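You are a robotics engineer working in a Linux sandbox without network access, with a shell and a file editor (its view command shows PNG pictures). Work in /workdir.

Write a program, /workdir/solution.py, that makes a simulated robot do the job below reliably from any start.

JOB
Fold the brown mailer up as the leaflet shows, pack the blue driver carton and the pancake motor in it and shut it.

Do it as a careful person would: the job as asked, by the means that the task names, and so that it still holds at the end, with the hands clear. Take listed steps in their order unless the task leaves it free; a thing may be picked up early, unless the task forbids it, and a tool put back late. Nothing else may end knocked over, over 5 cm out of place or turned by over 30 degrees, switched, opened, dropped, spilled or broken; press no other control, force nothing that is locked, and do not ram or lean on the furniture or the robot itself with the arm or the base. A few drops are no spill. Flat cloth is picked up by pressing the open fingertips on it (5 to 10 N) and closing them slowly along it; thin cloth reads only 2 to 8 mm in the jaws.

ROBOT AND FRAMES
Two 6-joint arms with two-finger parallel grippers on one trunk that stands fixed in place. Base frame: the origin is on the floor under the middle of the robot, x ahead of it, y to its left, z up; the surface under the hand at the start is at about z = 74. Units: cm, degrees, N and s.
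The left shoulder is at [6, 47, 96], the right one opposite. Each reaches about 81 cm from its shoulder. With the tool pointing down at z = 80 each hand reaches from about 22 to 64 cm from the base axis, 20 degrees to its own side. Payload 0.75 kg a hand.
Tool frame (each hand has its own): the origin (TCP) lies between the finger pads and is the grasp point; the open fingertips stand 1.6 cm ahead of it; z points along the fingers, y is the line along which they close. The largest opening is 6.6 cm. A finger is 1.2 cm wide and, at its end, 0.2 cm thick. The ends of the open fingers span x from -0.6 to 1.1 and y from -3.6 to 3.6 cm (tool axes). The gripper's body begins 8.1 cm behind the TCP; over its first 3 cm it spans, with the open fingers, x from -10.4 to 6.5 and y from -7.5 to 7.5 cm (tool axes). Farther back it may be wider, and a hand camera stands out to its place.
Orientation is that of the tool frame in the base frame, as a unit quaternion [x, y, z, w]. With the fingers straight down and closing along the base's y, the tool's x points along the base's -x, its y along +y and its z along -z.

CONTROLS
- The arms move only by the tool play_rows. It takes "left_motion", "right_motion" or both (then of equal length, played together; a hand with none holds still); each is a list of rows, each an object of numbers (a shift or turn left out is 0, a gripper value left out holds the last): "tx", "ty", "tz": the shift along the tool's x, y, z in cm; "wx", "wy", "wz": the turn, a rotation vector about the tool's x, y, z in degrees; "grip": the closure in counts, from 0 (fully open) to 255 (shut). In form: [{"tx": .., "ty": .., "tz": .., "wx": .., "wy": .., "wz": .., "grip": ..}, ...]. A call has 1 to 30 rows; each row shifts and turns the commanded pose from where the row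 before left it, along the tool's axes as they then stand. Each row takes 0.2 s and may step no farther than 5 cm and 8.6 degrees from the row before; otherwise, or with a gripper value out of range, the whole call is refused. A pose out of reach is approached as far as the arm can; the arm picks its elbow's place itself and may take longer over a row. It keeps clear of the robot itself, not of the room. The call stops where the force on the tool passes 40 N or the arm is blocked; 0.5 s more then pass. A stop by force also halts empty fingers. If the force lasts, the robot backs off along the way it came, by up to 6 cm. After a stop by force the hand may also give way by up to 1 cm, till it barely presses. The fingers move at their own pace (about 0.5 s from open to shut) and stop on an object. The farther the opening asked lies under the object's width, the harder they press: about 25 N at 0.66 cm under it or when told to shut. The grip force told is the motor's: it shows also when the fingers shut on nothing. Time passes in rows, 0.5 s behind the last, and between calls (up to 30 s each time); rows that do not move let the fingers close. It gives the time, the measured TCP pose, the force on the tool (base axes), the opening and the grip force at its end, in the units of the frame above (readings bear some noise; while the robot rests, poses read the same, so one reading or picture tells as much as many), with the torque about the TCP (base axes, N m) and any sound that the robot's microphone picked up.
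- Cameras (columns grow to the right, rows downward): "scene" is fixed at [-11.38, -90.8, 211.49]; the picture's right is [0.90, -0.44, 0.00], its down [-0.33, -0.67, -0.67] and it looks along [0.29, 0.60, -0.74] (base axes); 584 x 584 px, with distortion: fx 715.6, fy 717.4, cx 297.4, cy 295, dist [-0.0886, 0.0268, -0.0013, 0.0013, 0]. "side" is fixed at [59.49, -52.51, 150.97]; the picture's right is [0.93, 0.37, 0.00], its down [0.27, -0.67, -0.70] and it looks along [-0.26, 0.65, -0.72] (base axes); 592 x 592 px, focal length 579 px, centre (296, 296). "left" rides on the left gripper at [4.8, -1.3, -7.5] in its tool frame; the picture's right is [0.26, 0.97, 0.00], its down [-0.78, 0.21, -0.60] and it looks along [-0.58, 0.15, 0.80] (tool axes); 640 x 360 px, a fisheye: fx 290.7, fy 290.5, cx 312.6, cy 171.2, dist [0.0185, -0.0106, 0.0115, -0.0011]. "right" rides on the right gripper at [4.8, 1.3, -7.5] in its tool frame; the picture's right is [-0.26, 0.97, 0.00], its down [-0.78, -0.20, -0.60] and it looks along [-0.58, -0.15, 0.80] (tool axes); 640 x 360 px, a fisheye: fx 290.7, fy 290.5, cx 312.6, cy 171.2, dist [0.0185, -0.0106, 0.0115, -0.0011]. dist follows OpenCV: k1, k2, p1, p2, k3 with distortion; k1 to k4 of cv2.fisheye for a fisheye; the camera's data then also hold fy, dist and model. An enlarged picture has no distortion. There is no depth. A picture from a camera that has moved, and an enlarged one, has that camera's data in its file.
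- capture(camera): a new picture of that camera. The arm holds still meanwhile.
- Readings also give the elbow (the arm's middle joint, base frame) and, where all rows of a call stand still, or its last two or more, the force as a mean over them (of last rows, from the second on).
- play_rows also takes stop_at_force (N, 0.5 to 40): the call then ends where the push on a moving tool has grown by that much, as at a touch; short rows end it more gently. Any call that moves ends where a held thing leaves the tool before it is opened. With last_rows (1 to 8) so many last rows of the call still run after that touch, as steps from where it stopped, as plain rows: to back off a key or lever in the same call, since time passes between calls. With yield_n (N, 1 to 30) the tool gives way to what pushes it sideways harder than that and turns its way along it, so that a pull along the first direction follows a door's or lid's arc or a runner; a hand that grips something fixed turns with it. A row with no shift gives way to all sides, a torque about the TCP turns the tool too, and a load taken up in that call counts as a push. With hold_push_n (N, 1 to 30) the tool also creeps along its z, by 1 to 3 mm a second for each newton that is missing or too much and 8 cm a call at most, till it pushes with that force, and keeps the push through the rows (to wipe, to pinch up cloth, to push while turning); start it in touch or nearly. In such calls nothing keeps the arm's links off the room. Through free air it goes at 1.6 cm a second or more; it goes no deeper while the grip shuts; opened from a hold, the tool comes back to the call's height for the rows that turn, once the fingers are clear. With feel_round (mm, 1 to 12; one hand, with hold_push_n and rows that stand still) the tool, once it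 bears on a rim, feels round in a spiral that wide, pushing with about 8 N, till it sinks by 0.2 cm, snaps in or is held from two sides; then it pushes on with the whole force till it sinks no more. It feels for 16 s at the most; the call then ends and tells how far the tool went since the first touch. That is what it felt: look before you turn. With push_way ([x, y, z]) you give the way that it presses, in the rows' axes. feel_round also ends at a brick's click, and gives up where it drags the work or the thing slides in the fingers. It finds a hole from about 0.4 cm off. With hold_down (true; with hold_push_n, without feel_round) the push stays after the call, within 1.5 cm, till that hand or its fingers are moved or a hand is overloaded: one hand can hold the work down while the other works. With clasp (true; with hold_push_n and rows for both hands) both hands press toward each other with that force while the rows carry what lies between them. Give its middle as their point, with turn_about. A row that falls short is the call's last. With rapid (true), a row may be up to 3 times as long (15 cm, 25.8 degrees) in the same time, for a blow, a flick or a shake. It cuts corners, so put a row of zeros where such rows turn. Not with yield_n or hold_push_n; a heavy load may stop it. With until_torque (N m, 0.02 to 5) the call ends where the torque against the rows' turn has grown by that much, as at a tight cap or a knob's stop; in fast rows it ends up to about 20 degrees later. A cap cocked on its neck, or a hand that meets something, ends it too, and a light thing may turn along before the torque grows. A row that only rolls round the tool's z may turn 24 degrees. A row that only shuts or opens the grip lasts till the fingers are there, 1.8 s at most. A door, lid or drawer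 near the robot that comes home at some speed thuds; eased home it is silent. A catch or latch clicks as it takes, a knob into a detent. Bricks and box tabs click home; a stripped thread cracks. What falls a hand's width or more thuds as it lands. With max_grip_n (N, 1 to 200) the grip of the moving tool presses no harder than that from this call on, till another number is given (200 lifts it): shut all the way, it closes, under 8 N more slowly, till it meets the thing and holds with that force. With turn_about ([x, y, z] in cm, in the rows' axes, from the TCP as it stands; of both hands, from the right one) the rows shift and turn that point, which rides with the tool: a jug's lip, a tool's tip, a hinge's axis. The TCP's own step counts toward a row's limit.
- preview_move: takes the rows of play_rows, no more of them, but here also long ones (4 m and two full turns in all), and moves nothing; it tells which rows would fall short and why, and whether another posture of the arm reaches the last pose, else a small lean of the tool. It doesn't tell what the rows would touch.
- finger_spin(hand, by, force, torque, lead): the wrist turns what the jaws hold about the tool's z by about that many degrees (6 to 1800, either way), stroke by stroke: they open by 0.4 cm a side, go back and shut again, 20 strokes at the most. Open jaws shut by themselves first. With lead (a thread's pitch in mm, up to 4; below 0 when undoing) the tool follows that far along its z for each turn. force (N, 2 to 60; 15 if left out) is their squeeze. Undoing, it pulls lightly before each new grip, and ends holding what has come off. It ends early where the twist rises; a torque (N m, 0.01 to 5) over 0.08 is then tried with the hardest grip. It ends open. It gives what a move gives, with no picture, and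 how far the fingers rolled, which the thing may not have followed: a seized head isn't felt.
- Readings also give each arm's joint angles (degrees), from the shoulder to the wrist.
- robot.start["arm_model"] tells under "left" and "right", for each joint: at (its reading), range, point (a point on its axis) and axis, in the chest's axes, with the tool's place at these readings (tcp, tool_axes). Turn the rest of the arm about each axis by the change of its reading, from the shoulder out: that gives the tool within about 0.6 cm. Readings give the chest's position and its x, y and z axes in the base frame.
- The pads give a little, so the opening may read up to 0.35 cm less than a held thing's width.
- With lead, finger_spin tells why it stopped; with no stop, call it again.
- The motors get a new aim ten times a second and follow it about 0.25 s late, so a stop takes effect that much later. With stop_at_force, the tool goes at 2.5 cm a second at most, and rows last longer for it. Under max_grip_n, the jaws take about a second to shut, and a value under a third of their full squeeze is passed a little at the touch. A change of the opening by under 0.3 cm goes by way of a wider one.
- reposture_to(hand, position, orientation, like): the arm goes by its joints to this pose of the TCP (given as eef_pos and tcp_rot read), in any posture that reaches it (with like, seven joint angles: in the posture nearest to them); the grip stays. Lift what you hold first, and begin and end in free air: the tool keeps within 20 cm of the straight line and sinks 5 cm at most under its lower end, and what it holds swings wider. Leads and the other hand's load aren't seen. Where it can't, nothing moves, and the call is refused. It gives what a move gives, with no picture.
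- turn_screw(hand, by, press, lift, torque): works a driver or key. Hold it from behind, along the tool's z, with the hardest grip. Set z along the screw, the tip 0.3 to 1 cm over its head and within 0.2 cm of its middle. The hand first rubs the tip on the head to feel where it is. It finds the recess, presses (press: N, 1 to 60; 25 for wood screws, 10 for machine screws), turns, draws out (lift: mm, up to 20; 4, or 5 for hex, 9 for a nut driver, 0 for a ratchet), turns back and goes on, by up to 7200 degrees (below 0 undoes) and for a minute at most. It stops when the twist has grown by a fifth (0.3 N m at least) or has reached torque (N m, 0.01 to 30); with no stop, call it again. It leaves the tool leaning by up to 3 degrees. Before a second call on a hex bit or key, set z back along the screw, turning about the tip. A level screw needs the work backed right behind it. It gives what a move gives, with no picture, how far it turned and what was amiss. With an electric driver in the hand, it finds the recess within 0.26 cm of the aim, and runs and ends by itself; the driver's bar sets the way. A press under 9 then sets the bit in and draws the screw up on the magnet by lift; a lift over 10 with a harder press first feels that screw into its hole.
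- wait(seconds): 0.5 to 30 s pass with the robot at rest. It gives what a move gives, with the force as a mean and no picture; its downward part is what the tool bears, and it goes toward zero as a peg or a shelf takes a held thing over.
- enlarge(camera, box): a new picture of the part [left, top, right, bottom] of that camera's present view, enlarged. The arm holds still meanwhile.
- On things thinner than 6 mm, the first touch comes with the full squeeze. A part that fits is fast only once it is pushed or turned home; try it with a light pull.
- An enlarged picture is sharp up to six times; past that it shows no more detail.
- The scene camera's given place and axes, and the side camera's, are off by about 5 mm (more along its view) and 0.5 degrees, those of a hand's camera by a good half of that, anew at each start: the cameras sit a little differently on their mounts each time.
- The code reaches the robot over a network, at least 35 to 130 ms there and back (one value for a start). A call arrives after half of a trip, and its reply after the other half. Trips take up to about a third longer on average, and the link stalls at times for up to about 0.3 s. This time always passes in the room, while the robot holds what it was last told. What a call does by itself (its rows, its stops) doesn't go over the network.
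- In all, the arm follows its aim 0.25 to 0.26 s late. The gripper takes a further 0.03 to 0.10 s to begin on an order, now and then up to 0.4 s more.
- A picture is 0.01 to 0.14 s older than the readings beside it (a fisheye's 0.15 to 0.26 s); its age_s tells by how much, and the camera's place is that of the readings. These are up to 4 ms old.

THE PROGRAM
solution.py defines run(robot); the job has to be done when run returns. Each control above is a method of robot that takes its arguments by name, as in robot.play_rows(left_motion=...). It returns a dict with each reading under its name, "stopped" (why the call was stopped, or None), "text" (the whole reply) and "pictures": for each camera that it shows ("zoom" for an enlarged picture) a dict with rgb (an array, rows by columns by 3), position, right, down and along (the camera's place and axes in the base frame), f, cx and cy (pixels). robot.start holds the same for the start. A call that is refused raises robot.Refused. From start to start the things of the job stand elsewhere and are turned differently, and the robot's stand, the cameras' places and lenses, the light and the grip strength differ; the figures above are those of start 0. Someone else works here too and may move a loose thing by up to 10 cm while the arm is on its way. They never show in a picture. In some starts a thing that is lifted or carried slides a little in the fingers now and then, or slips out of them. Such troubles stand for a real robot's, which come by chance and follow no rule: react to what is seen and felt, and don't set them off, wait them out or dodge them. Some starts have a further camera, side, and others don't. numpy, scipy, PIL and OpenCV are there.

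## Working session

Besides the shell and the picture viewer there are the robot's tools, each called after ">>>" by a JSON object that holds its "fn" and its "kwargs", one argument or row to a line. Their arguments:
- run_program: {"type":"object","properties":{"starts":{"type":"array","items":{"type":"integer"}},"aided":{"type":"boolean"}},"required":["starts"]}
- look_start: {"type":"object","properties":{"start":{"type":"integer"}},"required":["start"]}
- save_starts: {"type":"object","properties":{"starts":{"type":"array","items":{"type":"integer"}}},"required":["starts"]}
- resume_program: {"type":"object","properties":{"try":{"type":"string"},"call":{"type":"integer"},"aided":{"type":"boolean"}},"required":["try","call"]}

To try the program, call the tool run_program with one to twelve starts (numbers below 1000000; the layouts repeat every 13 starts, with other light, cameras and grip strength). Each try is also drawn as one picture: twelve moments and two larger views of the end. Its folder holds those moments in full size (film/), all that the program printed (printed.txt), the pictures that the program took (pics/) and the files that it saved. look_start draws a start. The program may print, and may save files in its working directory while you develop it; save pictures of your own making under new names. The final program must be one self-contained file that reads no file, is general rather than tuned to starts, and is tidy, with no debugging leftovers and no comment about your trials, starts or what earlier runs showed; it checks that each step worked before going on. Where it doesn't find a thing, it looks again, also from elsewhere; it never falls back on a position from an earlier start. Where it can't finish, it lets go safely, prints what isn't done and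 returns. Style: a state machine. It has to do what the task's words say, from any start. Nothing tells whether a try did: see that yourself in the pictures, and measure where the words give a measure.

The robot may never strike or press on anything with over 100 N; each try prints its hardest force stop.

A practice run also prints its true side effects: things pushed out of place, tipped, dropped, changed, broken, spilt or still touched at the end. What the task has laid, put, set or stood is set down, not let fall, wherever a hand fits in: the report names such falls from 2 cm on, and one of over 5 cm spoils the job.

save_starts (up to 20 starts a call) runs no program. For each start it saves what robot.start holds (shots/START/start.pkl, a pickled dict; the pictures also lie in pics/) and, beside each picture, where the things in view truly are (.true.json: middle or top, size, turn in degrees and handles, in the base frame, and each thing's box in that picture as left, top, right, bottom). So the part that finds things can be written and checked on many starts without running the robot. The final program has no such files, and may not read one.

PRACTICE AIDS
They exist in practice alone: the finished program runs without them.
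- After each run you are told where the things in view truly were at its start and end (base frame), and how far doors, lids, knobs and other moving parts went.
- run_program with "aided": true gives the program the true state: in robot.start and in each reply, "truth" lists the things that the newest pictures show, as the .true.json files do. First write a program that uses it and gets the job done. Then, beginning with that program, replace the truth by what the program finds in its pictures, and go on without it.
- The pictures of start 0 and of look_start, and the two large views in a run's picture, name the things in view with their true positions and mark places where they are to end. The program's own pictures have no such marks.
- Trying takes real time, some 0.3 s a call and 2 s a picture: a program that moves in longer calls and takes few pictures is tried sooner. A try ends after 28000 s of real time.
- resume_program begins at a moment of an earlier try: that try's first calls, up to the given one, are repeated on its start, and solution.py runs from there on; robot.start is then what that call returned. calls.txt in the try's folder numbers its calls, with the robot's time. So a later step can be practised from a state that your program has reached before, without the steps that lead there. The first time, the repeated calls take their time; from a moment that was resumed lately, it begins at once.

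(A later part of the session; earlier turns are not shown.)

```bash
cd /workdir && sed -n 1,290p src/40_job.py
```

```text
# ---------------------------------------------------------------- the handwork

INSIDE = tilt(20, 8, 90)
CARRY = tilt(0, 8, 180)


class Hands(Eyes):
    """Each method makes one fold or move and leaves the hands free of it; the state machine looks and judges."""

    def press(self, hand, point, attitude, force, tip=TIP):
        """Set the tip down from just above the point and bear on it. Gives the height at which it stands."""
        self.go(hand, self.way(hand, point + 0.7 * UP, attitude, tip), 2, free=True)
        self.go(hand, [self.way(hand, point, attitude, tip), self.way(hand, point, attitude, tip, push=-force * UP)], 0.4, rest=1)
        self.show(f'pressed {self.where(hand, tip)}', (hand,))  #D
        return self.where(hand, tip)[2]

    def lift(self, hands, by):
        goals = {hand: self.arms[hand].goal for hand in hands}
        self.move({hand: [Way(goal.p + 0.3 * UP, goal.R), Way(goal.p + by * UP, goal.R)] for hand, goal in goals.items()}, 1.5, free=True)
        self.holder = None if self.holder in hands else self.holder

    def hold(self, hand, spot, attitude, brace=0, above=9):
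        """Pin the card to the table with shut fingertips, braced by brace newtons along u."""
        self.travel({hand: self.way(hand, vec(*spot, above), attitude, grip=SHUT)})
        self.press(hand, vec(*spot, CARD), attitude, 15)
        if brace:
            self.go(hand, self.way(hand, (*spot, CARD), attitude, push=(brace, 0, -15)))
        self.holder = hand
        self.box.angles["floor"] = 0

    def enter(self, hand):
        """Pin the floor between the standing walls."""
        self.travel({hand: self.way(hand, (-1.2, 24, 13), INSIDE, grip=SHUT)})
        self.hold(hand, (-1.2, 3.3), INSIDE, above=11)

    def leave(self):
        hand, self.holder = self.holder, None
        u, v, _ = self.where(hand)
        self.go(hand, [self.way(hand, point, INSIDE) for point in ((u, v, 0.8), (u, v, 10), (-1.2, 24, 13))], free=True)

    def let_go(self):
        """Set down what a hand still carries, clear of the mailer. Then draw both hands out along their fingers and raise them."""
        thing, self.load, self.holder = self.load, None, None
        if thing and self.arms[thing.hand].gap > 1:
            u, v, _ = self.where(thing.hand)
            if abs(v) < 16:
                self.go(thing.hand, [self.way(thing.hand, (u, out, 9), CARRY) for out in (v, 24)], free=True, carrying=True)
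            self.put_aside(thing, self.arms[thing.hand].pose[0][:2])
        paths = {}
        for hand, arm in self.arms.items():
            p, R = arm.pose
            out = p - 9 * R[:, 2] * (p[2] < TABLE + 26)
            paths[hand] = [Way(p - back * R[:, 2], R, closure(min(WIDE, arm.gap + 1))) for back in (0.2, 0.4, 0.6)]
            paths[hand] += [Way(out, R), Way(vec(*out[:2], max(out[2], TABLE + 27)), R)]
        self.move(paths, 1.5, free=True, max_grip_n=200)

    def drag(self, place):
        """Slide the blank by fingertips pressed on both side flaps."""
        def both(*spots):
            return {hand: [self.way(hand, spot[hand], tilt(12, -3), grip=SHUT) for spot in spots] for hand in HANDS}

        def above(z):
            return dict.fromkeys(HANDS, vec(1.5, 19.5, CARD + z))

        self.travel(both(above(10)))
        self.move(both(above(0.7)), 2, free=True)
        self.move(both(above(0)), 0.4, rest=4, hold_push_n=6)
        stuck = {hand: vec(*self.where(hand)[:2], CARD) for hand in HANDS}
        start, steps = self.box.place, []
        for share in (0.25, 0.5, 0.75, 1):
            self.box.place = start + share * (place - start)
            steps.append(both(stuck))
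        self.move({hand: [step[hand][0] for step in steps] for hand in HANDS}, 0.35, rest=2, hold_push_n=6)
        beyond = {hand: stuck[hand] + np.clip(stuck[hand] - self.where(hand), -1.5, 1.5) * (1, 1, 0) for hand in HANDS}
        self.show(f'dragged {beyond["left"]-stuck["left"]} {beyond["right"]-stuck["right"]}')  #D
        self.move(both(beyond, beyond, beyond, stuck), 0.2, hold_push_n=6)
        self.lift(HANDS, 6)

    def shove(self, place):
        """Slide the folded box between fingertips that clasp its side walls."""
        def clasp(out, z=3.2, force=0):
            return {hand: self.claw(hand, 10 + out, z, 58, 0, inward=force) for hand in HANDS}

        self.travel(clasp(12, 11))
        self.move(clasp(1), 2, free=True)
        steps, start = [clasp(0), clasp(0, force=7)], self.box.place
        for share in (0.25, 0.5, 0.75, 1):
            self.box.place = start + share * (place - start)
            steps.append(clasp(0, force=7))
        self.move({hand: [step[hand] for step in steps + [clasp(0), clasp(1)]] for hand in HANDS}, 0.3)
        self.move(clasp(12, 11), free=True)

    def hook(self, hand, pivot, axis, edge, heading, follow, force):
        """Start a flat flap by friction: a fingertip slides along the table into its edge, pushes on it and goes up.

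        Gives the poses along the flap's arc, in which the hand turns with it for follow degrees.
        """
        pivot, outward, edge = vec(*pivot, 0), vec(cos(heading), sin(heading), 0), vec(*edge, 0)
        attitude, finger = turn(8 * np.cross(UP, outward)) @ tilt(spin=heading - 88), pad(WIDE)
        start = edge + 0.9 * outward

        def raised(angle, push, out=0):
            Q = turn(axis * angle)
            return self.way(hand, pivot + Q @ (edge + out * outward - pivot), turn(axis * min(angle, follow)) @ attitude, finger,
                            push=Q @ (min(1, angle / 15) * UP / 5 - outward) * push)

        self.travel({hand: self.way(hand, start + 5 * UP, attitude, finger, OPEN)})
        edge[2] = self.press(hand, start, attitude, 3, finger)
        self.go(hand, [self.way(hand, edge, attitude, finger, push=-down * UP - inward * outward)
                       for down, inward in ((4, 5), (4, 9), (12, 4), (7, force), (0, force))], 0.2)
        self.show(f'at edge {self.where(hand, finger)}', (hand,))  #D
        edge[:2] += outward[:2] * np.clip((self.where(hand, finger) - edge) @ outward, -0.3, 0.6)
        self.go(hand, raised(np.degrees(2 / np.linalg.norm(np.cross(axis, edge - pivot))), force), 0.25)
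        self.show(f'started {self.where(hand, finger)}', (hand,))  #D
        return raised

    def crease_back(self):
        """Bend the back wall a little, by the lid's wing, so that the lid stays off the table."""
        self.hold("right", (0, -0.5), tilt(25, 14), brace=3)
        raised = self.hook("left", (5.9, 0), PANELS["back"].axis, (22.65, 9.9), 19.5, 90, 8)
        self.go("left", [raised(a, 7) for a in (12, 18, 24, 29, 33)], 0.6, rest=12)
        self.show('top', ("left",))  #D
        self.go("left", [raised(24, 4), raised(14, 2), raised(10, 0, 1), raised(24, 0, 2)], 1.5, free=True)
        self.lift(["right"], 8)
        self.box.angles["back"] = 6

    def under_lid(self, angle, v=6.5, along=0):
        """The open left hand straddling the tuck's edge, on its way round the back wall's crease."""
        lean = [np.interp(angle, (0, 100, 150), ends) for ends in ((60, 60, 46), (0, 0, -28), (0, -80, -90))]
        point = vec(5.9 + 19.5 * cos(angle), v, 19.5 * sin(angle))
        return self.way("left", point, tilt(*lean), pad(WIDE), OPEN, along * vec(-sin(angle), 0, cos(angle)))

    def lift_lid(self, top):
        """Bend the back wall by the lid from below, while the other hand pins the floor."""
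        low = max(1.2, self.box.angles["back"] - 8)
        self.travel({"left": self.under_lid(low + 15, 15)})
        self.hold("right", (-1, 0), tilt(30, 8))
        self.go("left", [self.under_lid(low, 11), self.under_lid(low)], 1.5, free=True)
        self.go("left", [self.under_lid(a, along=1.3) for a in np.linspace(low + 10, top, 6)], 2, rest=10)
        self.go("left", [self.under_lid(a) for a in np.linspace(top - 10, 0.75 * top - 23, 4)], 2, free=True)
        self.box.angles["back"] = 0.65 * (top - 27)

    def deepen_back(self):
        self.lift_lid(51)
        self.go("left", [self.under_lid(10), self.under_lid(10, 13)], 2, free=True)
        self.lift(HANDS, 8)

    def raise_front(self):
        """Pressing the raised lid down rocks the blank's front off the table; a finger goes under and brings the wall round."""
        hand, finger = "right", pad(-WIDE)

        def arc(angle, r, along=0):
            attitude = tilt(np.interp(angle, (70, 150), (6, 28)), np.interp(angle, (0, 40, 100, 150), (20, 22, 10, 2)), -90)
            return self.way(hand, vec(-5.9 - r * cos(angle), 7, r * sin(angle)), attitude, finger, OPEN, along * vec(sin(angle), 0, cos(angle)))

        bend, front = self.box.angles["back"], self.box.angles["front"]
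        spot, attitude = vec(3, -3, CARD), tilt(40, -14)
        if front < 20:
            self.travel({hand: arc(15, 9), "left": self.way("left", (14, 2, 3 + 9 * sin(bend)), tilt(15, 5), grip=SHUT)})
            self.go("left", self.way("left", (14, 2, 1 + 8 * sin(bend)), tilt(15, 5)), free=True)
            self.go("left", [self.way("left", (14, 2, CARD), tilt(15, 5), push=-f * UP) for f in (0, 6)], 0.6)
            reach = 6.2 - 8.4 * sin(min(bend, 13) - 2.3)
            self.go(hand, [arc(3, 7.2), arc(3, reach)], 1, rest=1)
            self.show(f'under {self.where(hand, finger)}')  #D
            self.lift(["left"], 6)
            self.go("left", self.way("left", spot + 5 * UP, attitude))
            start = [arc(8, min(reach, 5.3), 3), arc(22, 5.1, 4), arc(40, 5.1, 4)]
        else:
            self.travel({hand: arc(front - 15, 10), "left": self.way("left", spot + 9 * UP, attitude, grip=SHUT)})
            start = [arc(front - 15, 5.2), arc(front, 5.2, 3)]
        self.go("left", self.way("left", spot + 1.5 * UP, attitude), free=True)
        self.go("left", [self.way("left", spot, attitude, push=-8 * UP), self.way("left", spot, attitude, push=(-2, 0, -15))], 0.4)
        self.go(hand, start, 0.5)
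        self.go(hand, [arc(a, 5.2, 4.5) for a in np.linspace(max(55, front + 10), 130, 7)], 1)
        self.go(hand, [arc(139, 5.2, 6), arc(147, 5.2, 8)], 0.5)
        self.call("wait", seconds=5)
        self.show(f'bent {self.where(hand, finger)}')  #D
        self.go(hand, [arc(a, 5.2) for a in (140, 125, 110, 95, 80, 72)] + [arc(76, 11)], 1.2, free=True)
        self.lift(["left"], 8)
        self.box.angles.update({"floor": 14, "back": 15, "front": 86, "left front ear": -20, "right front ear": -20})

    def pin_flap(self):
        self.hold("right", (0, 15), tilt(45))

    def raise_back(self):
        """Carry the lid over. The holding hand has to make room for it on the way."""
        hand, arc, bend = "left", self.under_lid, self.box.angles["back"]
        if bend < 25:
            self.lift_lid(66)
            self.lift(["right"], 2)
            self.go("right", self.way("right", (0, 15, 2), tilt(45)), free=True)
            self.press("right", vec(0, 15, CARD), tilt(45), 15)
            self.holder = "right"
        else:
            self.travel({hand: arc(bend + 7, 15)})
            self.go(hand, [arc(bend - 8, 11), arc(bend - 8)], 1.5, free=True)
            self.pin_flap()
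        self.go(hand, [arc(a, along=min(1.3, (a - 30) / 30)) for a in np.linspace(max(35, bend), 100, 7)], 2)
        self.go(hand, [arc(a, along=1.4) for a in np.linspace(110, 146, 5)], 2)
        self.call("wait", seconds=5)
        self.show('over')  #D
        self.go(hand, [arc(a) for a in np.linspace(135, 72, 7)] + [arc(72, 19)], 3, free=True)
        self.box.angles.update(back=76, lid=4)

    def overbend_back(self):
        """Press the back wall far over from behind, so that it springs back no farther than upright."""
        hand = "left"

        def arc(angle, force=0, r=5.4, v=2):
            lean = [np.interp(angle, (75, 100, 150), ends) for ends in ((25, 25, 10), (-56, -42, -20))]
            point = self.box.spot("back", 5.9 + r, v, -CARD / 2, back=angle)
            slope = np.interp(angle, (80, 135), (35, 80))
            return self.way(hand, point, tilt(*lean, -30), grip=SHUT, push=-force * vec(cos(slope), 0, sin(slope)))

        bend = self.box.angles["back"]
        if not self.holder:
            self.pin_flap()
        self.travel({hand: [self.way(hand, (6, 24, 20), tilt(25, -20, -40), grip=SHUT), arc(bend - 18, 0, 15, 20)]})
        self.go(hand, [arc(bend - 18, 0, 15), arc(bend - 16)], 3, free=True)
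        self.go(hand, [arc(a, f) for a, f in ((85, 1), (100, 3), (115, 4), (130, 6))], 0.6)
        self.go(hand, [arc(a, f) for a, f in ((140, 10), (152, 14))], 0.4)
        self.call("wait", seconds=5)
        self.show(f'over {self.where(hand)}')  #D
        self.go(hand, [arc(a, f) for a, f in ((140, 3), (125, 1), (110, 0), (95, 0), (72, 0))], 0.8)
        self.go(hand, [arc(65, 0, 15), arc(65, 0, 15, 20)], 3, free=True)
        self.travel({hand: self.way(hand, (6, 24, 20), tilt(25, -20, -40))})
        self.lift(["right"], 6)
        self.box.angles.update({"back": 84, "left back ear": -12, "right back ear": -12})

    def fold_ear(self, hand, wall):
        """Sweep an ear round with shut fingers, well past the square, so that it stays about square."""
        ear, m = f"left {wall} ear", 1 if wall == "back" else -1

        def arc(angle, along=0, clear=0, aside=0):
            point, ahead = (self.box.spot(ear, m * 9.6, 13.8, z, **{ear: angle}) for z in (-CARD, 1 - CARD))
            push = along * (ahead - point)
            point += clear * vec(m * cos(max(0, angle)), sin(max(0, angle)), 0) + aside * vec(0, 1, 0.25)
            attitude = tilt(63, np.interp(angle, (0, 150), (-5, 15)), -72) if m > 0 else tilt(63, -12, -85)
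            return self.way(hand, point, attitude, grip=SHUT, push=push)

        start = self.box.angles[f"{hand} {wall} ear"]
        clear = 2 - 1.3 * sin(min(0, start))
        self.travel({hand: arc(start, 0, clear, 8)})
        self.go(hand, arc(start, 0, clear), 2, free=True)
        self.go(hand, [arc(a, 1.7) for a in np.linspace(start + 8, 152, 11)], 1)
        self.call("wait", seconds=4)
        self.show('bent')  #D
        self.go(hand, [arc(130), arc(105), arc(80), arc(72, aside=1), arc(72, aside=10)], 2, free=True)
        self.box.angles[f"{hand} {wall} ear"] = 86

    def crease_side(self, hand):
        """Bend the inner wall up a little, so that a finger can get under the side flap."""
        raised = self.hook(hand, (0, 16.48), vec(1, 0, 0), (0.4, 23.0), 90, 0, 12)
        self.go(hand, [raised(24, 12), raised(34, 12), raised(44, 11), raised(53, 10)], 0.25, rest=8)
        self.show('top', (hand,))  #D
        self.go(hand, [raised(42, 8), raised(30, 4), raised(28, 0, 1), raised(35, 0, 6)], 0.6, free=True)
        self.box.angles[hand + " inner"] = 24

    def square(self, hand, wall):
        """Nudge a wall upright again from outside, the back one by the lid's wing: folding its ears has opened it."""
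        m, r, v, attitude, over = (1, 13.3, 12, tilt(70, -15), 96) if wall == "back" else (-1, 4.5, 8.4, tilt(50), 90)

        def arc(angle, v=v):
            return self.way(hand, (m * (6.5 + r * cos(angle)), v, r * sin(angle)), attitude, grip=SHUT)

        start, station = min(65, self.box.angles[wall] - 18), self.way(hand, (m * 9, 21, 9), attitude, grip=SHUT)
        self.travel({hand: station})
        self.go(hand, [arc(start, v + 5), arc(start)], 3, free=True)
        self.go(hand, [arc(start + 15), arc(over)], r / 8, rest=2)
        self.go(hand, [arc(80), arc(65)], r / 10)
        self.go(hand, [arc(60, v + 5), station], 3, free=True)
        self.box.angles[wall] = 87

    def claw(self, hand, v, z, out=62, gap=3.2, down=0, inward=0):
        """The hand that works on a side wall from outside; v and z place its outer finger."""
        return self.way(hand, (0.6, v, z), tilt(out, 6), pad(-gap), closure(gap), vec(0, -inward, -down))

    def roll_side(self, hand):
        """One hand raises the side flap and backs it, the other rolls the inner wall down till its tabs click."""
        roller = other(hand)

        def outside(*pose, **push):
            return self.claw(hand, *pose, **push)

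        def inside(v, z, outward=0, down=0):
            return self.way(roller, (-0.9, -v, z), tilt(29, 9, 90), TIP + (0.5, 0, 0), push=(0, -outward, -down))

        self.travel({hand: outside(26, 10, 50, 0)})
```

```bash
cd /workdir && sed -n 290,510p src/40_job.py
```

```text
        self.travel({hand: outside(26, 10, 50, 0)})
        self.go(hand, [outside(24, 1.6, 50, 0), outside(21.5, 1.2, 50, 0)], 2, free=True)
        self.go(hand, [outside(18.7, 1.4, 50, 0), outside(17.4, 3.6, 55, 0), outside(15.9, 5.9, 58, 0), outside(13.3, 7.9), outside(10, 9),
                       outside(7.6, 8.6), outside(8.2, 7.3, down=5)], 0.8)
        self.peek('up')  #D
        self.holder = None
        self.go(roller, [self.way(roller, (-1.2, 3.3, z), INSIDE) for z in (0.6, 4)] + [inside(0, 10), inside(6.2, 9.8)], 2, free=True)
        self.move({hand: [outside(8.2, 7.3, down=5), outside(8.2, 7, down=8), outside(8.3, 6.9, down=8, inward=2),
                          outside(8.3, 6.9, down=8, inward=5), outside(8.3, 6.9, down=5, inward=8)],
                   roller: [inside(6.2, 6.5, 0, 3), inside(6.3, 4.8, 1, 3), inside(7.2, 3.1, 2, 3), inside(8.3, 2.1, 5, 3), inside(9, 1.5, 8, 3)]},
                  0.4, rest=3)
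        self.move({hand: outside(8.3, 6.9, down=3, inward=5), roller: inside(9, 0.75, 6, 15)}, 0.3, rest=3)
        self.peek('rolled')  #D
        self.go(hand, [outside(8.6, 7.8), outside(11, 9), outside(11, 9, gap=0)], 1.5)
        self.seat_side(hand, 58, [inside(9, 1.3, 4), inside(9, 1.3, 10)])
        self.go(roller, [inside(8.4, 1), inside(6.5, 2), inside(2, 9), self.way(roller, (-1.2, 4, 13), INSIDE), self.way(roller, (-1.2, 24, 14), INSIDE)], 2, free=True)
        self.seat_side(hand, 50)
        self.box.angles.update({hand + " outer": 90, hand + " top": 93, hand + " inner": 86, hand + " front ear": 90, hand + " back ear": 90})

    def seat_side(self, hand, out, nudge=()):
        """Press on the wall's top, which drives the tabs into the floor. Till they click, the other hand nudges the wall's foot."""
        def pressing(*forces):
            return [self.claw(hand, 8.6, 6.8, out, 0, down) for down in forces]

        self.go(hand, self.claw(hand, 8.6, 8, out, 0), 1.5, free=True)
        self.go(hand, pressing(10, 25), 0.4, rest=10)
        for _ in range(2):
            if nudge and self.heard.count("click") < 2:
                self.show('no click')  #D
                self.move({hand: pressing(12, 9), other(hand): nudge}, 0.3, rest=3)
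                self.go(hand, pressing(25), 0.4, rest=8)
        self.show('seated')  #D
        self.go(hand, [self.claw(hand, v, z, out, 0) for v, z in ((8.6, 7.2), (10, 9), (22, 11))], 2, free=True)

    def pick(self, thing, place):
        """Take a close look at the thing, grip it across its width and raise it a little."""
        hand = thing.hand
        for _ in range(4):
            seen = find(self.downward(hand, place, 25), thing)
            print("hover", thing.name, place, seen)  #D
            if seen is not None and np.linalg.norm(seen[:2] - place[:2]) < 3.5:
                break
            place = self.search(thing) if seen is None else seen
        else:
            raise Trouble(f"the {thing.name} isn't seen from close by")
        R = rz(seen[2] + 180) @ CARRY

        def over(z, grip=None):
            return Way(vec(*seen[:2], TABLE + z) - R @ TIP, R, grip)

        self.travel({hand: over(4, OPEN)})
        self.go(hand, over(0.4), 1.2, rest=1)
        if self.arms[hand].pose[0][2] > over(1.1).p[2]:
            raise Trouble(f"a finger came down on the {thing.name}")
        self.load = thing
        self.go(hand, over(0.4, SHUT), rest=4, max_grip_n=20)
        self.check_grip(thing)
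        self.go(hand, over(2.4), 1, free=True, carrying=True)
        self.check_grip(thing)

    def check_grip(self, thing):
        print("gap", self.arms[thing.hand].gap)  #D
        if not -0.6 < self.arms[thing.hand].gap - thing.width < 0.3:
            raise Trouble(f"the {thing.name} isn't held well")

    def put_aside(self, thing, at):
        hand, R = thing.hand, rz(180) @ CARRY
        self.go(hand, [Way(vec(*at, TABLE + z) - R @ TIP, R) for z in (2.4, 0.4)], 2, carrying=True)
        self.load = None
        self.go(hand, self.arms[hand].goal._replace(grip=OPEN), rest=2)
        self.go(hand, Way(self.arms[hand].goal.p + 10 * UP, R), free=True, max_grip_n=200)

    def put_in(self, thing):
        """Set the thing down in this hand's half of the mailer."""
        hand = thing.hand

        def at(v, z, grip=None):
            return self.way(hand, (-0.4, v, z), CARRY, grip=grip)

        self.travel({hand: at(24, 3)}, carrying=True)
        self.check_grip(thing)
        self.go(hand, [at(17, 9), at(3.2, 9)], 3, free=True, carrying=True)
        self.go(hand, at(3.2, CARD + 0.45), 1.5, carrying=True)
        self.show(f'down {self.arms[hand].gap}', (hand,))  #D
        self.load = None
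        self.go(hand, at(3.2, CARD + 0.45, closure(thing.width + 0.8)), rest=3)
        self.go(hand, [at(3.2, 3), at(3.2, 9.5), at(24, 12)], 3, free=True, max_grip_n=200)

    def on_lid(self, v, ahead, r=8.0):
        """The point r up the lid and ahead of its middle plane."""
        return self.box.spot("lid", 12.23 + r, v, ahead)

    def straddle(self, hand, first, second, attitude):
        """The pose with one pad's end at the first point and the other plumb with the second, leaning like attitude."""
        z, span = attitude[:, 2], second - first
        span[2] = -span[:2] @ z[:2] / z[2]
        y = unit(span) * np.sign(span @ attitude[:, 1])
        gap = min(WIDE, np.linalg.norm(span))
        return self.way(hand, first + unit(span) * gap / 2, np.column_stack([np.cross(y, z), y, z]), grip=closure(gap))

    def turn_wings(self):
        """Both hands at once: one finger backs the lid from the front while the other brings the wing round."""
        def turning(hand, angle, up=0):
            v, ahead, back = (np.interp(angle, (0, 60, 108), ends) for ends in ((7.0, 6.4, 5.2), (0.7, 0.8, 0.7), (25, 33, 33)))
            second = self.box.spot("left wing", 20.23, 12.7, np.interp(angle, (0, 80), (-1.3, -0.6)), left_wing=angle)
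            pose = self.straddle(hand, self.on_lid(v, ahead + max(0, -angle / 25)), second, tilt(10, back, 20))
            return pose._replace(p=pose.p + up * UP)

        def both(*steps):
            return {hand: [turning(hand, *step) for step in steps] for hand in HANDS}

        self.travel({hand: self.way(hand, (-1, 22, 26), tilt(0, 20, -15), grip=OPEN) for hand in HANDS})
        self.move(both((-18, 11), (-18,)), 2, free=True)
        self.move(both((0,), (20,), (40,), (60,), (80,), (95,), (108,)), 0.6)
        self.call("wait", seconds=3)
        self.peek('turned')  #D
        self.move(both((90,), (70,), (50,), (35,), (35, 11)), 1.5, free=True)
        self.box.angles.update({hand + " wing": 56 for hand in HANDS})

    def pinch_wings(self):
        """Squeeze each wing far over against the lid, so that it springs back no farther than square."""
        def pinching(hand, angle, out=0):
            second = self.box.spot("left wing", 19.5, 12.7, np.interp(angle, (90, 150), (-0.6, -0.15)), left_wing=angle) + out * vec(0, 1, 0.6)
            first = vec(self.on_lid(0, np.interp(angle, (90, 120), (-0.8, -0.15)), 7.3)[0], *second[1:])
            return self.straddle(hand, first, second, tilt(45, 0, 90))

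        def both(*steps):
            return {hand: [pinching(hand, *step) for step in steps] for hand in HANDS}

        start = min(58, *(self.box.angles[hand + " wing"] - 12 for hand in HANDS))
        self.travel(both((start, 12)))
        self.move(both((start,)), 2, free=True)
        self.move(both((70,), (90,), (110,), (130,), (145,), (160,)), 0.6)
        self.call("wait", seconds=5)
        self.peek('pinched')  #D
        self.move(both((140,), (120,), (100,), (85,), (80, 14)), 1.5, free=True)
        self.box.angles.update({hand + " wing": 92 for hand in HANDS})

    def behind(self, hand, off=0, v=5.5, force=0):
        """Shut fingertips behind the back wall, so that the mailer can't slide away."""
        return self.way(hand, self.box.spot("back", 11, v, -0.5 - off), tilt(48, -32), grip=SHUT, push=(-force, 0, 0))

    def crease_tuck(self):
        """Pinch the tuck from above and turn it about its crease."""
        hand, stop = HANDS
        upright, start = self.box.angles["back"] + self.box.angles["lid"] - 90, self.box.angles["tuck"]

        def turned(angle, gap=0, push=0, off=0):
            point = self.box.spot("tuck", 23.65 + 1.2, -3.5, tuck=angle)
            return self.way(hand, point, ry(-angle - upright) @ tilt(22, 0, -90), grip=closure(gap), push=(push, 0, -push / 2), off=off)

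        self.travel({stop: self.behind(stop, 2, 22)})
        self.travel({hand: turned(start, 4, off=8)})
        self.move({hand: turned(start, 4), stop: [self.behind(stop, 1.5), self.behind(stop)]}, 2, free=True)
        self.go(hand, turned(start), rest=3)
        self.move({hand: [turned(a, push=3) for a in np.linspace(start + 15, 98, 6)], stop: self.behind(stop, force=2)}, 1)
        self.call("wait", seconds=4)
        self.peek('turned')  #D
        self.move({hand: [turned(75, push=2), turned(52)], stop: self.behind(stop)}, 1.5)
        self.go(hand, [turned(52, 3), turned(50, 3, off=1), turned(50, 3, off=8)], 1.5, free=True)
        self.go(stop, [self.behind(stop, 2), self.behind(stop, 2, 22)], free=True)
        self.box.angles["tuck"] = 51

    def tuck_in(self):
        """Press the tuck in with one finger, pinch it against the lid, and carry both over till the tuck is behind the front wall."""
        (hand, stop), v = HANDS, -3.5

        def corner(lid, tuck, slack=WIDE, along=0, ahead=0, up=0):
            """along pushes toward the lid's crease, ahead round it."""
            attitude = tilt(np.interp(lid, (10, 50), (26, 18)), np.interp(lid, (5, 60), (-6, 25)), -90)
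            front = self.box.spot("tuck", 23.65 + np.interp(tuck, (70, 105), (4.3, 3.6)), v, -0.25, lid=lid, tuck=tuck)
            crease, below, lower = (self.box.spot("lid", u, v, z, lid=lid) for u, z in ((23.65, -0.15), (23.65, 0.85), (22.65, -0.15)))
            across, below = attitude[:, 1], below - crease
            gap = min(WIDE, (crease - front) @ below / (across @ below) + slack)
            return self.way(hand, front + across * gap / 2 + up * UP, attitude, grip=closure(gap), push=along * (lower - crease) + ahead * below)

        def both(*steps):
            poses = [corner(*step) for step in steps]
            return {hand: poses, stop: [self.behind(stop, 0, 4.5, max(1, pose.push @ self.box.axes[:, 0])) for pose in poses]}

        def on_top(lid, r, back, gap, down):
            """The rear finger on the lid; as the hand rights itself, the front one rises clear of the front wall."""
            return self.way(hand, self.box.spot("lid", 12.23 + r, v, -0.15, lid=lid), tilt(18, back, -90), pad(gap), closure(gap), -down * UP)

        lid, tuck = self.box.angles["lid"], self.box.angles["tuck"]
        self.travel({stop: self.behind(stop, 2, 22)})
        self.travel({hand: corner(lid, tuck, up=6)})
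        self.move({hand: corner(lid, tuck, up=1), stop: [self.behind(stop, 1.5), self.behind(stop)]}, 2, free=True)
        self.move(both((lid, tuck), *[(lid, a, WIDE, np.interp(a, (tuck, tuck + 40), (1, 6))) for a in np.linspace(tuck + 8, 110, 5)]), 0.5, rest=2)
        self.peek('pressed in')  #D
        self.move(both((lid, 110, 0.6, 6), (lid + 2, 113, -0.3, 5)), 0.3, rest=2)
        self.peek('pinched')  #D
        self.box.angles["back"] = 90
        self.move(both(*[(a, 113, -0.4, np.interp(a, (30, 60), (5, 2.5)), 2) for a in np.linspace(lid + 6, 70, 7)]), 0.5, rest=1)
        self.peek('70')  #D
        self.move({hand: [on_top(71, 7, 12, 4.7, 3), on_top(72, 7.2, 2, 5.2, 3), on_top(74, 7.4, 0, 6, 3)], stop: self.behind(stop, 1.5)}, 0.3)
        self.peek('righted')  #D
        self.go(hand, [on_top(78, 7.6, 0, WIDE, 4), on_top(88, 7.6, 2, WIDE, 9)], 0.4, rest=4)
        self.peek('88')  #D
        self.go(stop, self.behind(stop, 2, 22), free=True)
        self.lift([hand], 10)
        self.box.angles.update(lid=85, tuck=92)

    def press_lid(self):
        hand = "left"

        def on_top(lid, force=0, up=0):
            return self.way(hand, self.box.spot("lid", 21.8, 0, -0.15, lid=lid) + up * UP, tilt(18, 10, -90), grip=SHUT, push=-force * UP)

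        lid = self.box.angles["lid"]
        self.travel({hand: on_top(lid, up=5)})
        self.go(hand, on_top(lid, up=1), 2, free=True)
        self.go(hand, [on_top(lid, 3), on_top(87, 8), on_top(91, 13)], 0.4, rest=10)
        self.show('lid')  #D
        self.lift([hand], 10)
        self.box.angles.update(lid=90, tuck=89)
```

```bash
cd /workdir && cat src/45_plan.py
```

```text
# ---------------------------------------------------------------- the state machine

ROCKING = {"floor": (0, 25), "back": (0, 40), "lid": (-5, 25)}
STANDING = {"front": (50, 110), "back": (50, 105)}
CLOSING = {"front": (75, 95), "back": (75, 95), "lid": (-10, 95), "tuck": (-20, 115)}


def ears_of(wall):
    return {f"{side} {wall} ear": (-45, 20) for side in HANDS}


def in_the_way(thing, place):
    return np.linalg.norm(place[:2] - thing.parking) > 5 and (thing is MOTOR or place[1] < 42)


class Job(Hands):
    """Each state checks its goal against what was last seen. If it is met, the next state follows; if not, it acts, looks and is entered again."""

    def __init__(self, robot):
        super().__init__(robot)
        self.places = {}
        self.clicked = set()
        self.packed = set()
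        self.tries = Counter()

    def attempt(self, what, most=4, loose=()):
        """Count a try at something, and note the creases that it may move, with their limits."""
        self.tries[what] += 1
        print(f"--- {what} {self.tries[what]}")  #D
        if self.tries[what] > most:
            raise GiveUp(what)
        self.loose.update(loose)

    def angle(self, name):
        return self.box.angles[name]

    def off(self, place, cm, degrees):
        return np.linalg.norm(self.box.place[:2] - place[:2]) > cm or abs(self.box.place[2] - place[2]) > degrees

    def calibrate(self):
        self.attempt("finding the mailer", 3)
        self.learn_arms()
        return self.clear_table

    def clear_table(self):
        for thing in (MOTOR, CARTON):
            if thing not in self.places:
                self.places[thing] = self.search(thing)
            if in_the_way(thing, self.places[thing]):
                self.attempt(f"moving the {thing.name} aside", 6)
                self.pick(thing, self.places.pop(thing))
                self.put_aside(thing, thing.parking)
                return self.clear_table
        self.look()
        return self.place_blank

    def place_blank(self):
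        if not self.off(WORK_PLACE, 1.0, 2.5):
            return self.front_wall
        self.attempt("placing the blank", 8, ROCKING if self.angle("back") > 3 else ())
        self.drag(WORK_PLACE)
        self.look()
        return self.place_blank

    def start_back(self, least):
        """Bring the back wall a step nearer to this angle. Tells whether there was anything to do."""
        if self.angle("back") >= least:
            return False
        if self.holder:
            self.lift([self.holder], 6)
        if self.box.spot("tuck", 25.4, 8, floor=0)[2] < 1.1:
            self.attempt("creasing the back wall", 7, ROCKING)
            self.crease_back()
        else:
            self.attempt("deepening the back wall's crease", 4, ROCKING)
            self.deepen_back()
        self.look()
        return True

    def front_wall(self):
        if self.angle("front") > 72:
            return self.back_wall
        if self.off(WORK_PLACE, 2, 5):
            return self.place_blank
        if self.angle("front") > 20 or not self.start_back(10):
            self.attempt("raising the front wall", 5, {**ROCKING, "front": (0, 110), **ears_of("front")})
            self.raise_front()
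            self.look()
        return self.front_wall

    def back_wall(self):
        if self.angle("back") > 79 and self.tries["setting the back wall"]:
            return self.square_up
        if self.off(WORK_PLACE, 3.5, 9):
            if self.holder:
                self.lift([self.holder], 6)
            return self.place_blank
        if self.start_back(4):
            return self.back_wall
        if self.angle("back") < 60:
            self.attempt("raising the back wall", 4, {**STANDING, "back": (0, 100), "lid": (-5, 20)})
            self.raise_back()
        else:
            self.attempt("setting the back wall", 4, {**STANDING, "lid": (-5, 20), **ears_of("back")})
            self.overbend_back()
        self.look()
        return self.back_wall

    def square_up(self):
        if not self.off(SQUARE_PLACE, 1.0, 2.5):
            return self.ears
        self.attempt("turning the mailer square", 6, STANDING)
        self.drag(SQUARE_PLACE)
        self.look()
        return self.square_up

    def steady(self, hand):
        """See to it that this hand pins the floor. Tells whether it had to go there."""
        if self.holder == hand:
            return False
        self.loose.update(STANDING)
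        if self.holder:
            self.leave()
        self.enter(hand)
        self.look()
        return True

    def ears(self):
        for hand in HANDS:
            for wall in WALLS:
                ear = f"{hand} {wall} ear"
                if self.angle(ear) < 72:
                    if not self.steady(other(hand)):
                        self.attempt(f"folding the {ear}", 4, {**STANDING, ear: (-45, 135)})
                        self.fold_ear(hand, wall)
                        self.look()
                    return self.ears
        return self.side_walls

    def rolled(self, side):
        return self.angle(side + " outer") > 83 and self.angle(side + " top") + self.angle(side + " inner") > 160

    def side_walls(self):
        for hand in ("right", "left"):
            flap, rolled = {f"{hand} {name}": limits for name, limits in SIDE.items()}, self.rolled(hand)
            if rolled and (hand in self.clicked or self.tries[f"seating the {hand} wall"]):
                continue
            leaning = [wall for wall in WALLS if self.angle(wall) < 82.5 and self.tries[f"squaring the {wall} wall for the {hand} one"] < 2]
            self.heard = ""
            if rolled:
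                self.attempt(f"seating the {hand} wall", 4, flap)
                self.travel({hand: self.claw(hand, 22, 11, 50, 0)})
                self.seat_side(hand, 50)
            elif self.steady(other(hand)):
                return self.side_walls
            elif sum(map(self.angle, flap)) < 15:
                self.attempt(f"creasing the {hand} flap", 6, {hand + " inner": (0, 60)})
                self.crease_side(hand)
            elif leaning:
                for wall in leaning:
                    self.attempt(f"squaring the {wall} wall for the {hand} one", 4, STANDING)
                    self.square(hand, wall)
            else:
                self.attempt(f"rolling the {hand} wall", 4, {**STANDING, **flap})
                self.roll_side(hand)
            if self.heard.count("click") > 1:
                self.clicked.add(hand)
            self.look()
            return self.side_walls
        return self.pack

    def pack(self):
        for thing in (MOTOR, CARTON):
            if thing not in self.packed:
                place = self.places.pop(thing) if thing in self.places else self.inspect(thing)
                u, v, _ = self.box.axes.T @ (vec(*place[:2], TABLE) - self.box.point(0, 0, 0))
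                if abs(u) < 5.9 and abs(v) < 9:
                    self.packed.add(thing)
                else:
                    self.attempt(f"packing the {thing.name}", 6)
                    self.pick(thing, place)
                    self.put_in(thing)
                return self.pack
        self.look()
        return self.wings

    def inspect(self, thing):
        """Look for the thing in the mailer, and then on the table."""
        hand = thing.hand
        for lean in (tilt(-18, 20, -90), tilt(-8, 10, -90)):
            self.travel({other(hand): self.facing(other(hand), vec(0, 16, 8), 36, tilt(8, 12, -90))})
            self.travel({hand: self.facing(hand, vec(0, 2, 1), 32, lean)}, rest=1)
            place = find(self.sighting(hand).view, thing)
            self.dump_last(thing, place)  #D
            self.travel({hand: self.lookout(hand)})
            if place is not None:
                return place
        return self.search(thing)

    def centred(self, place, cm):
        """See to it that the folded box stands at this place. Tells whether it did already."""
        if not self.off(place, cm, 3.5):
            return True
        self.attempt("centring the box", 12)
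        self.shove(place)
        self.look()
        return False

    def wings(self):
        least = min(self.angle(hand + " wing") for hand in HANDS)
        if least > 85:
            return self.shut
        if self.centred(SQUARE_PLACE, 2):
            loose = {"back": (75, 95), "lid": (-10, 35), "left wing": (-20, 130), "right wing": (-20, 130)}
            if least < 38:
                self.attempt("turning the wings in", 4, loose)
                self.turn_wings()
            else:
                self.attempt("setting the wings", 4, loose)
                self.pinch_wings()
            self.look()
        return self.wings

    def shut(self):
        if self.angle("lid") > 86.5 and self.angle("tuck") > 75 and self.tries["pressing the lid home"]:
            return None
        if self.angle("lid") > 66:
            self.attempt("pressing the lid home", 4, CLOSING)
            self.press_lid()
        elif not self.centred(LID_PLACE, 1.2):
            return self.shut
        elif self.angle("tuck") < 38:
            self.attempt("creasing the tuck", 4, CLOSING)
            self.crease_tuck()
        else:
            self.attempt("tucking the lid in", 5, CLOSING)
            self.tuck_in()
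        self.look()
        return self.shut

    def recover(self):
        """After a stop: get the hands clear and see how things stand."""
        self.attempt("getting over mishaps", 12)
        self.let_go()
        if self.tries["placing the blank"]:
            self.look()

    def work(self):
        state, shaken = self.calibrate, False
        while state:
            try:
                if shaken:
                    self.recover()
                    shaken = False
                self.checkpoint(state)  #D
                state = state()
            except (Trouble, self.robot.Refused) as trouble:
                print(f"{state.__name__}: {trouble}")
                shaken = True

    def give_up(self, reason):
        folding = [] if all(map(self.rolled, HANDS)) else ["folding the mailer up"]
        packing = [f"packing the {thing.name}" for thing in (MOTOR, CARTON) if thing not in self.packed]
        print(f"Gave up {reason}. Not done: {', '.join(folding + packing + ['shutting the lid'])}.")
        try:
            self.let_go()
        except (Trouble, self.robot.Refused) as trouble:
            print(f"The hands may not be clear: {trouble}")


def run(robot):
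    job = Job(robot)
    try:
        job.work()
    except GiveUp as reason:
        job.give_up(reason)
    else:
        print("The mailer is folded, packed and shut.")
```

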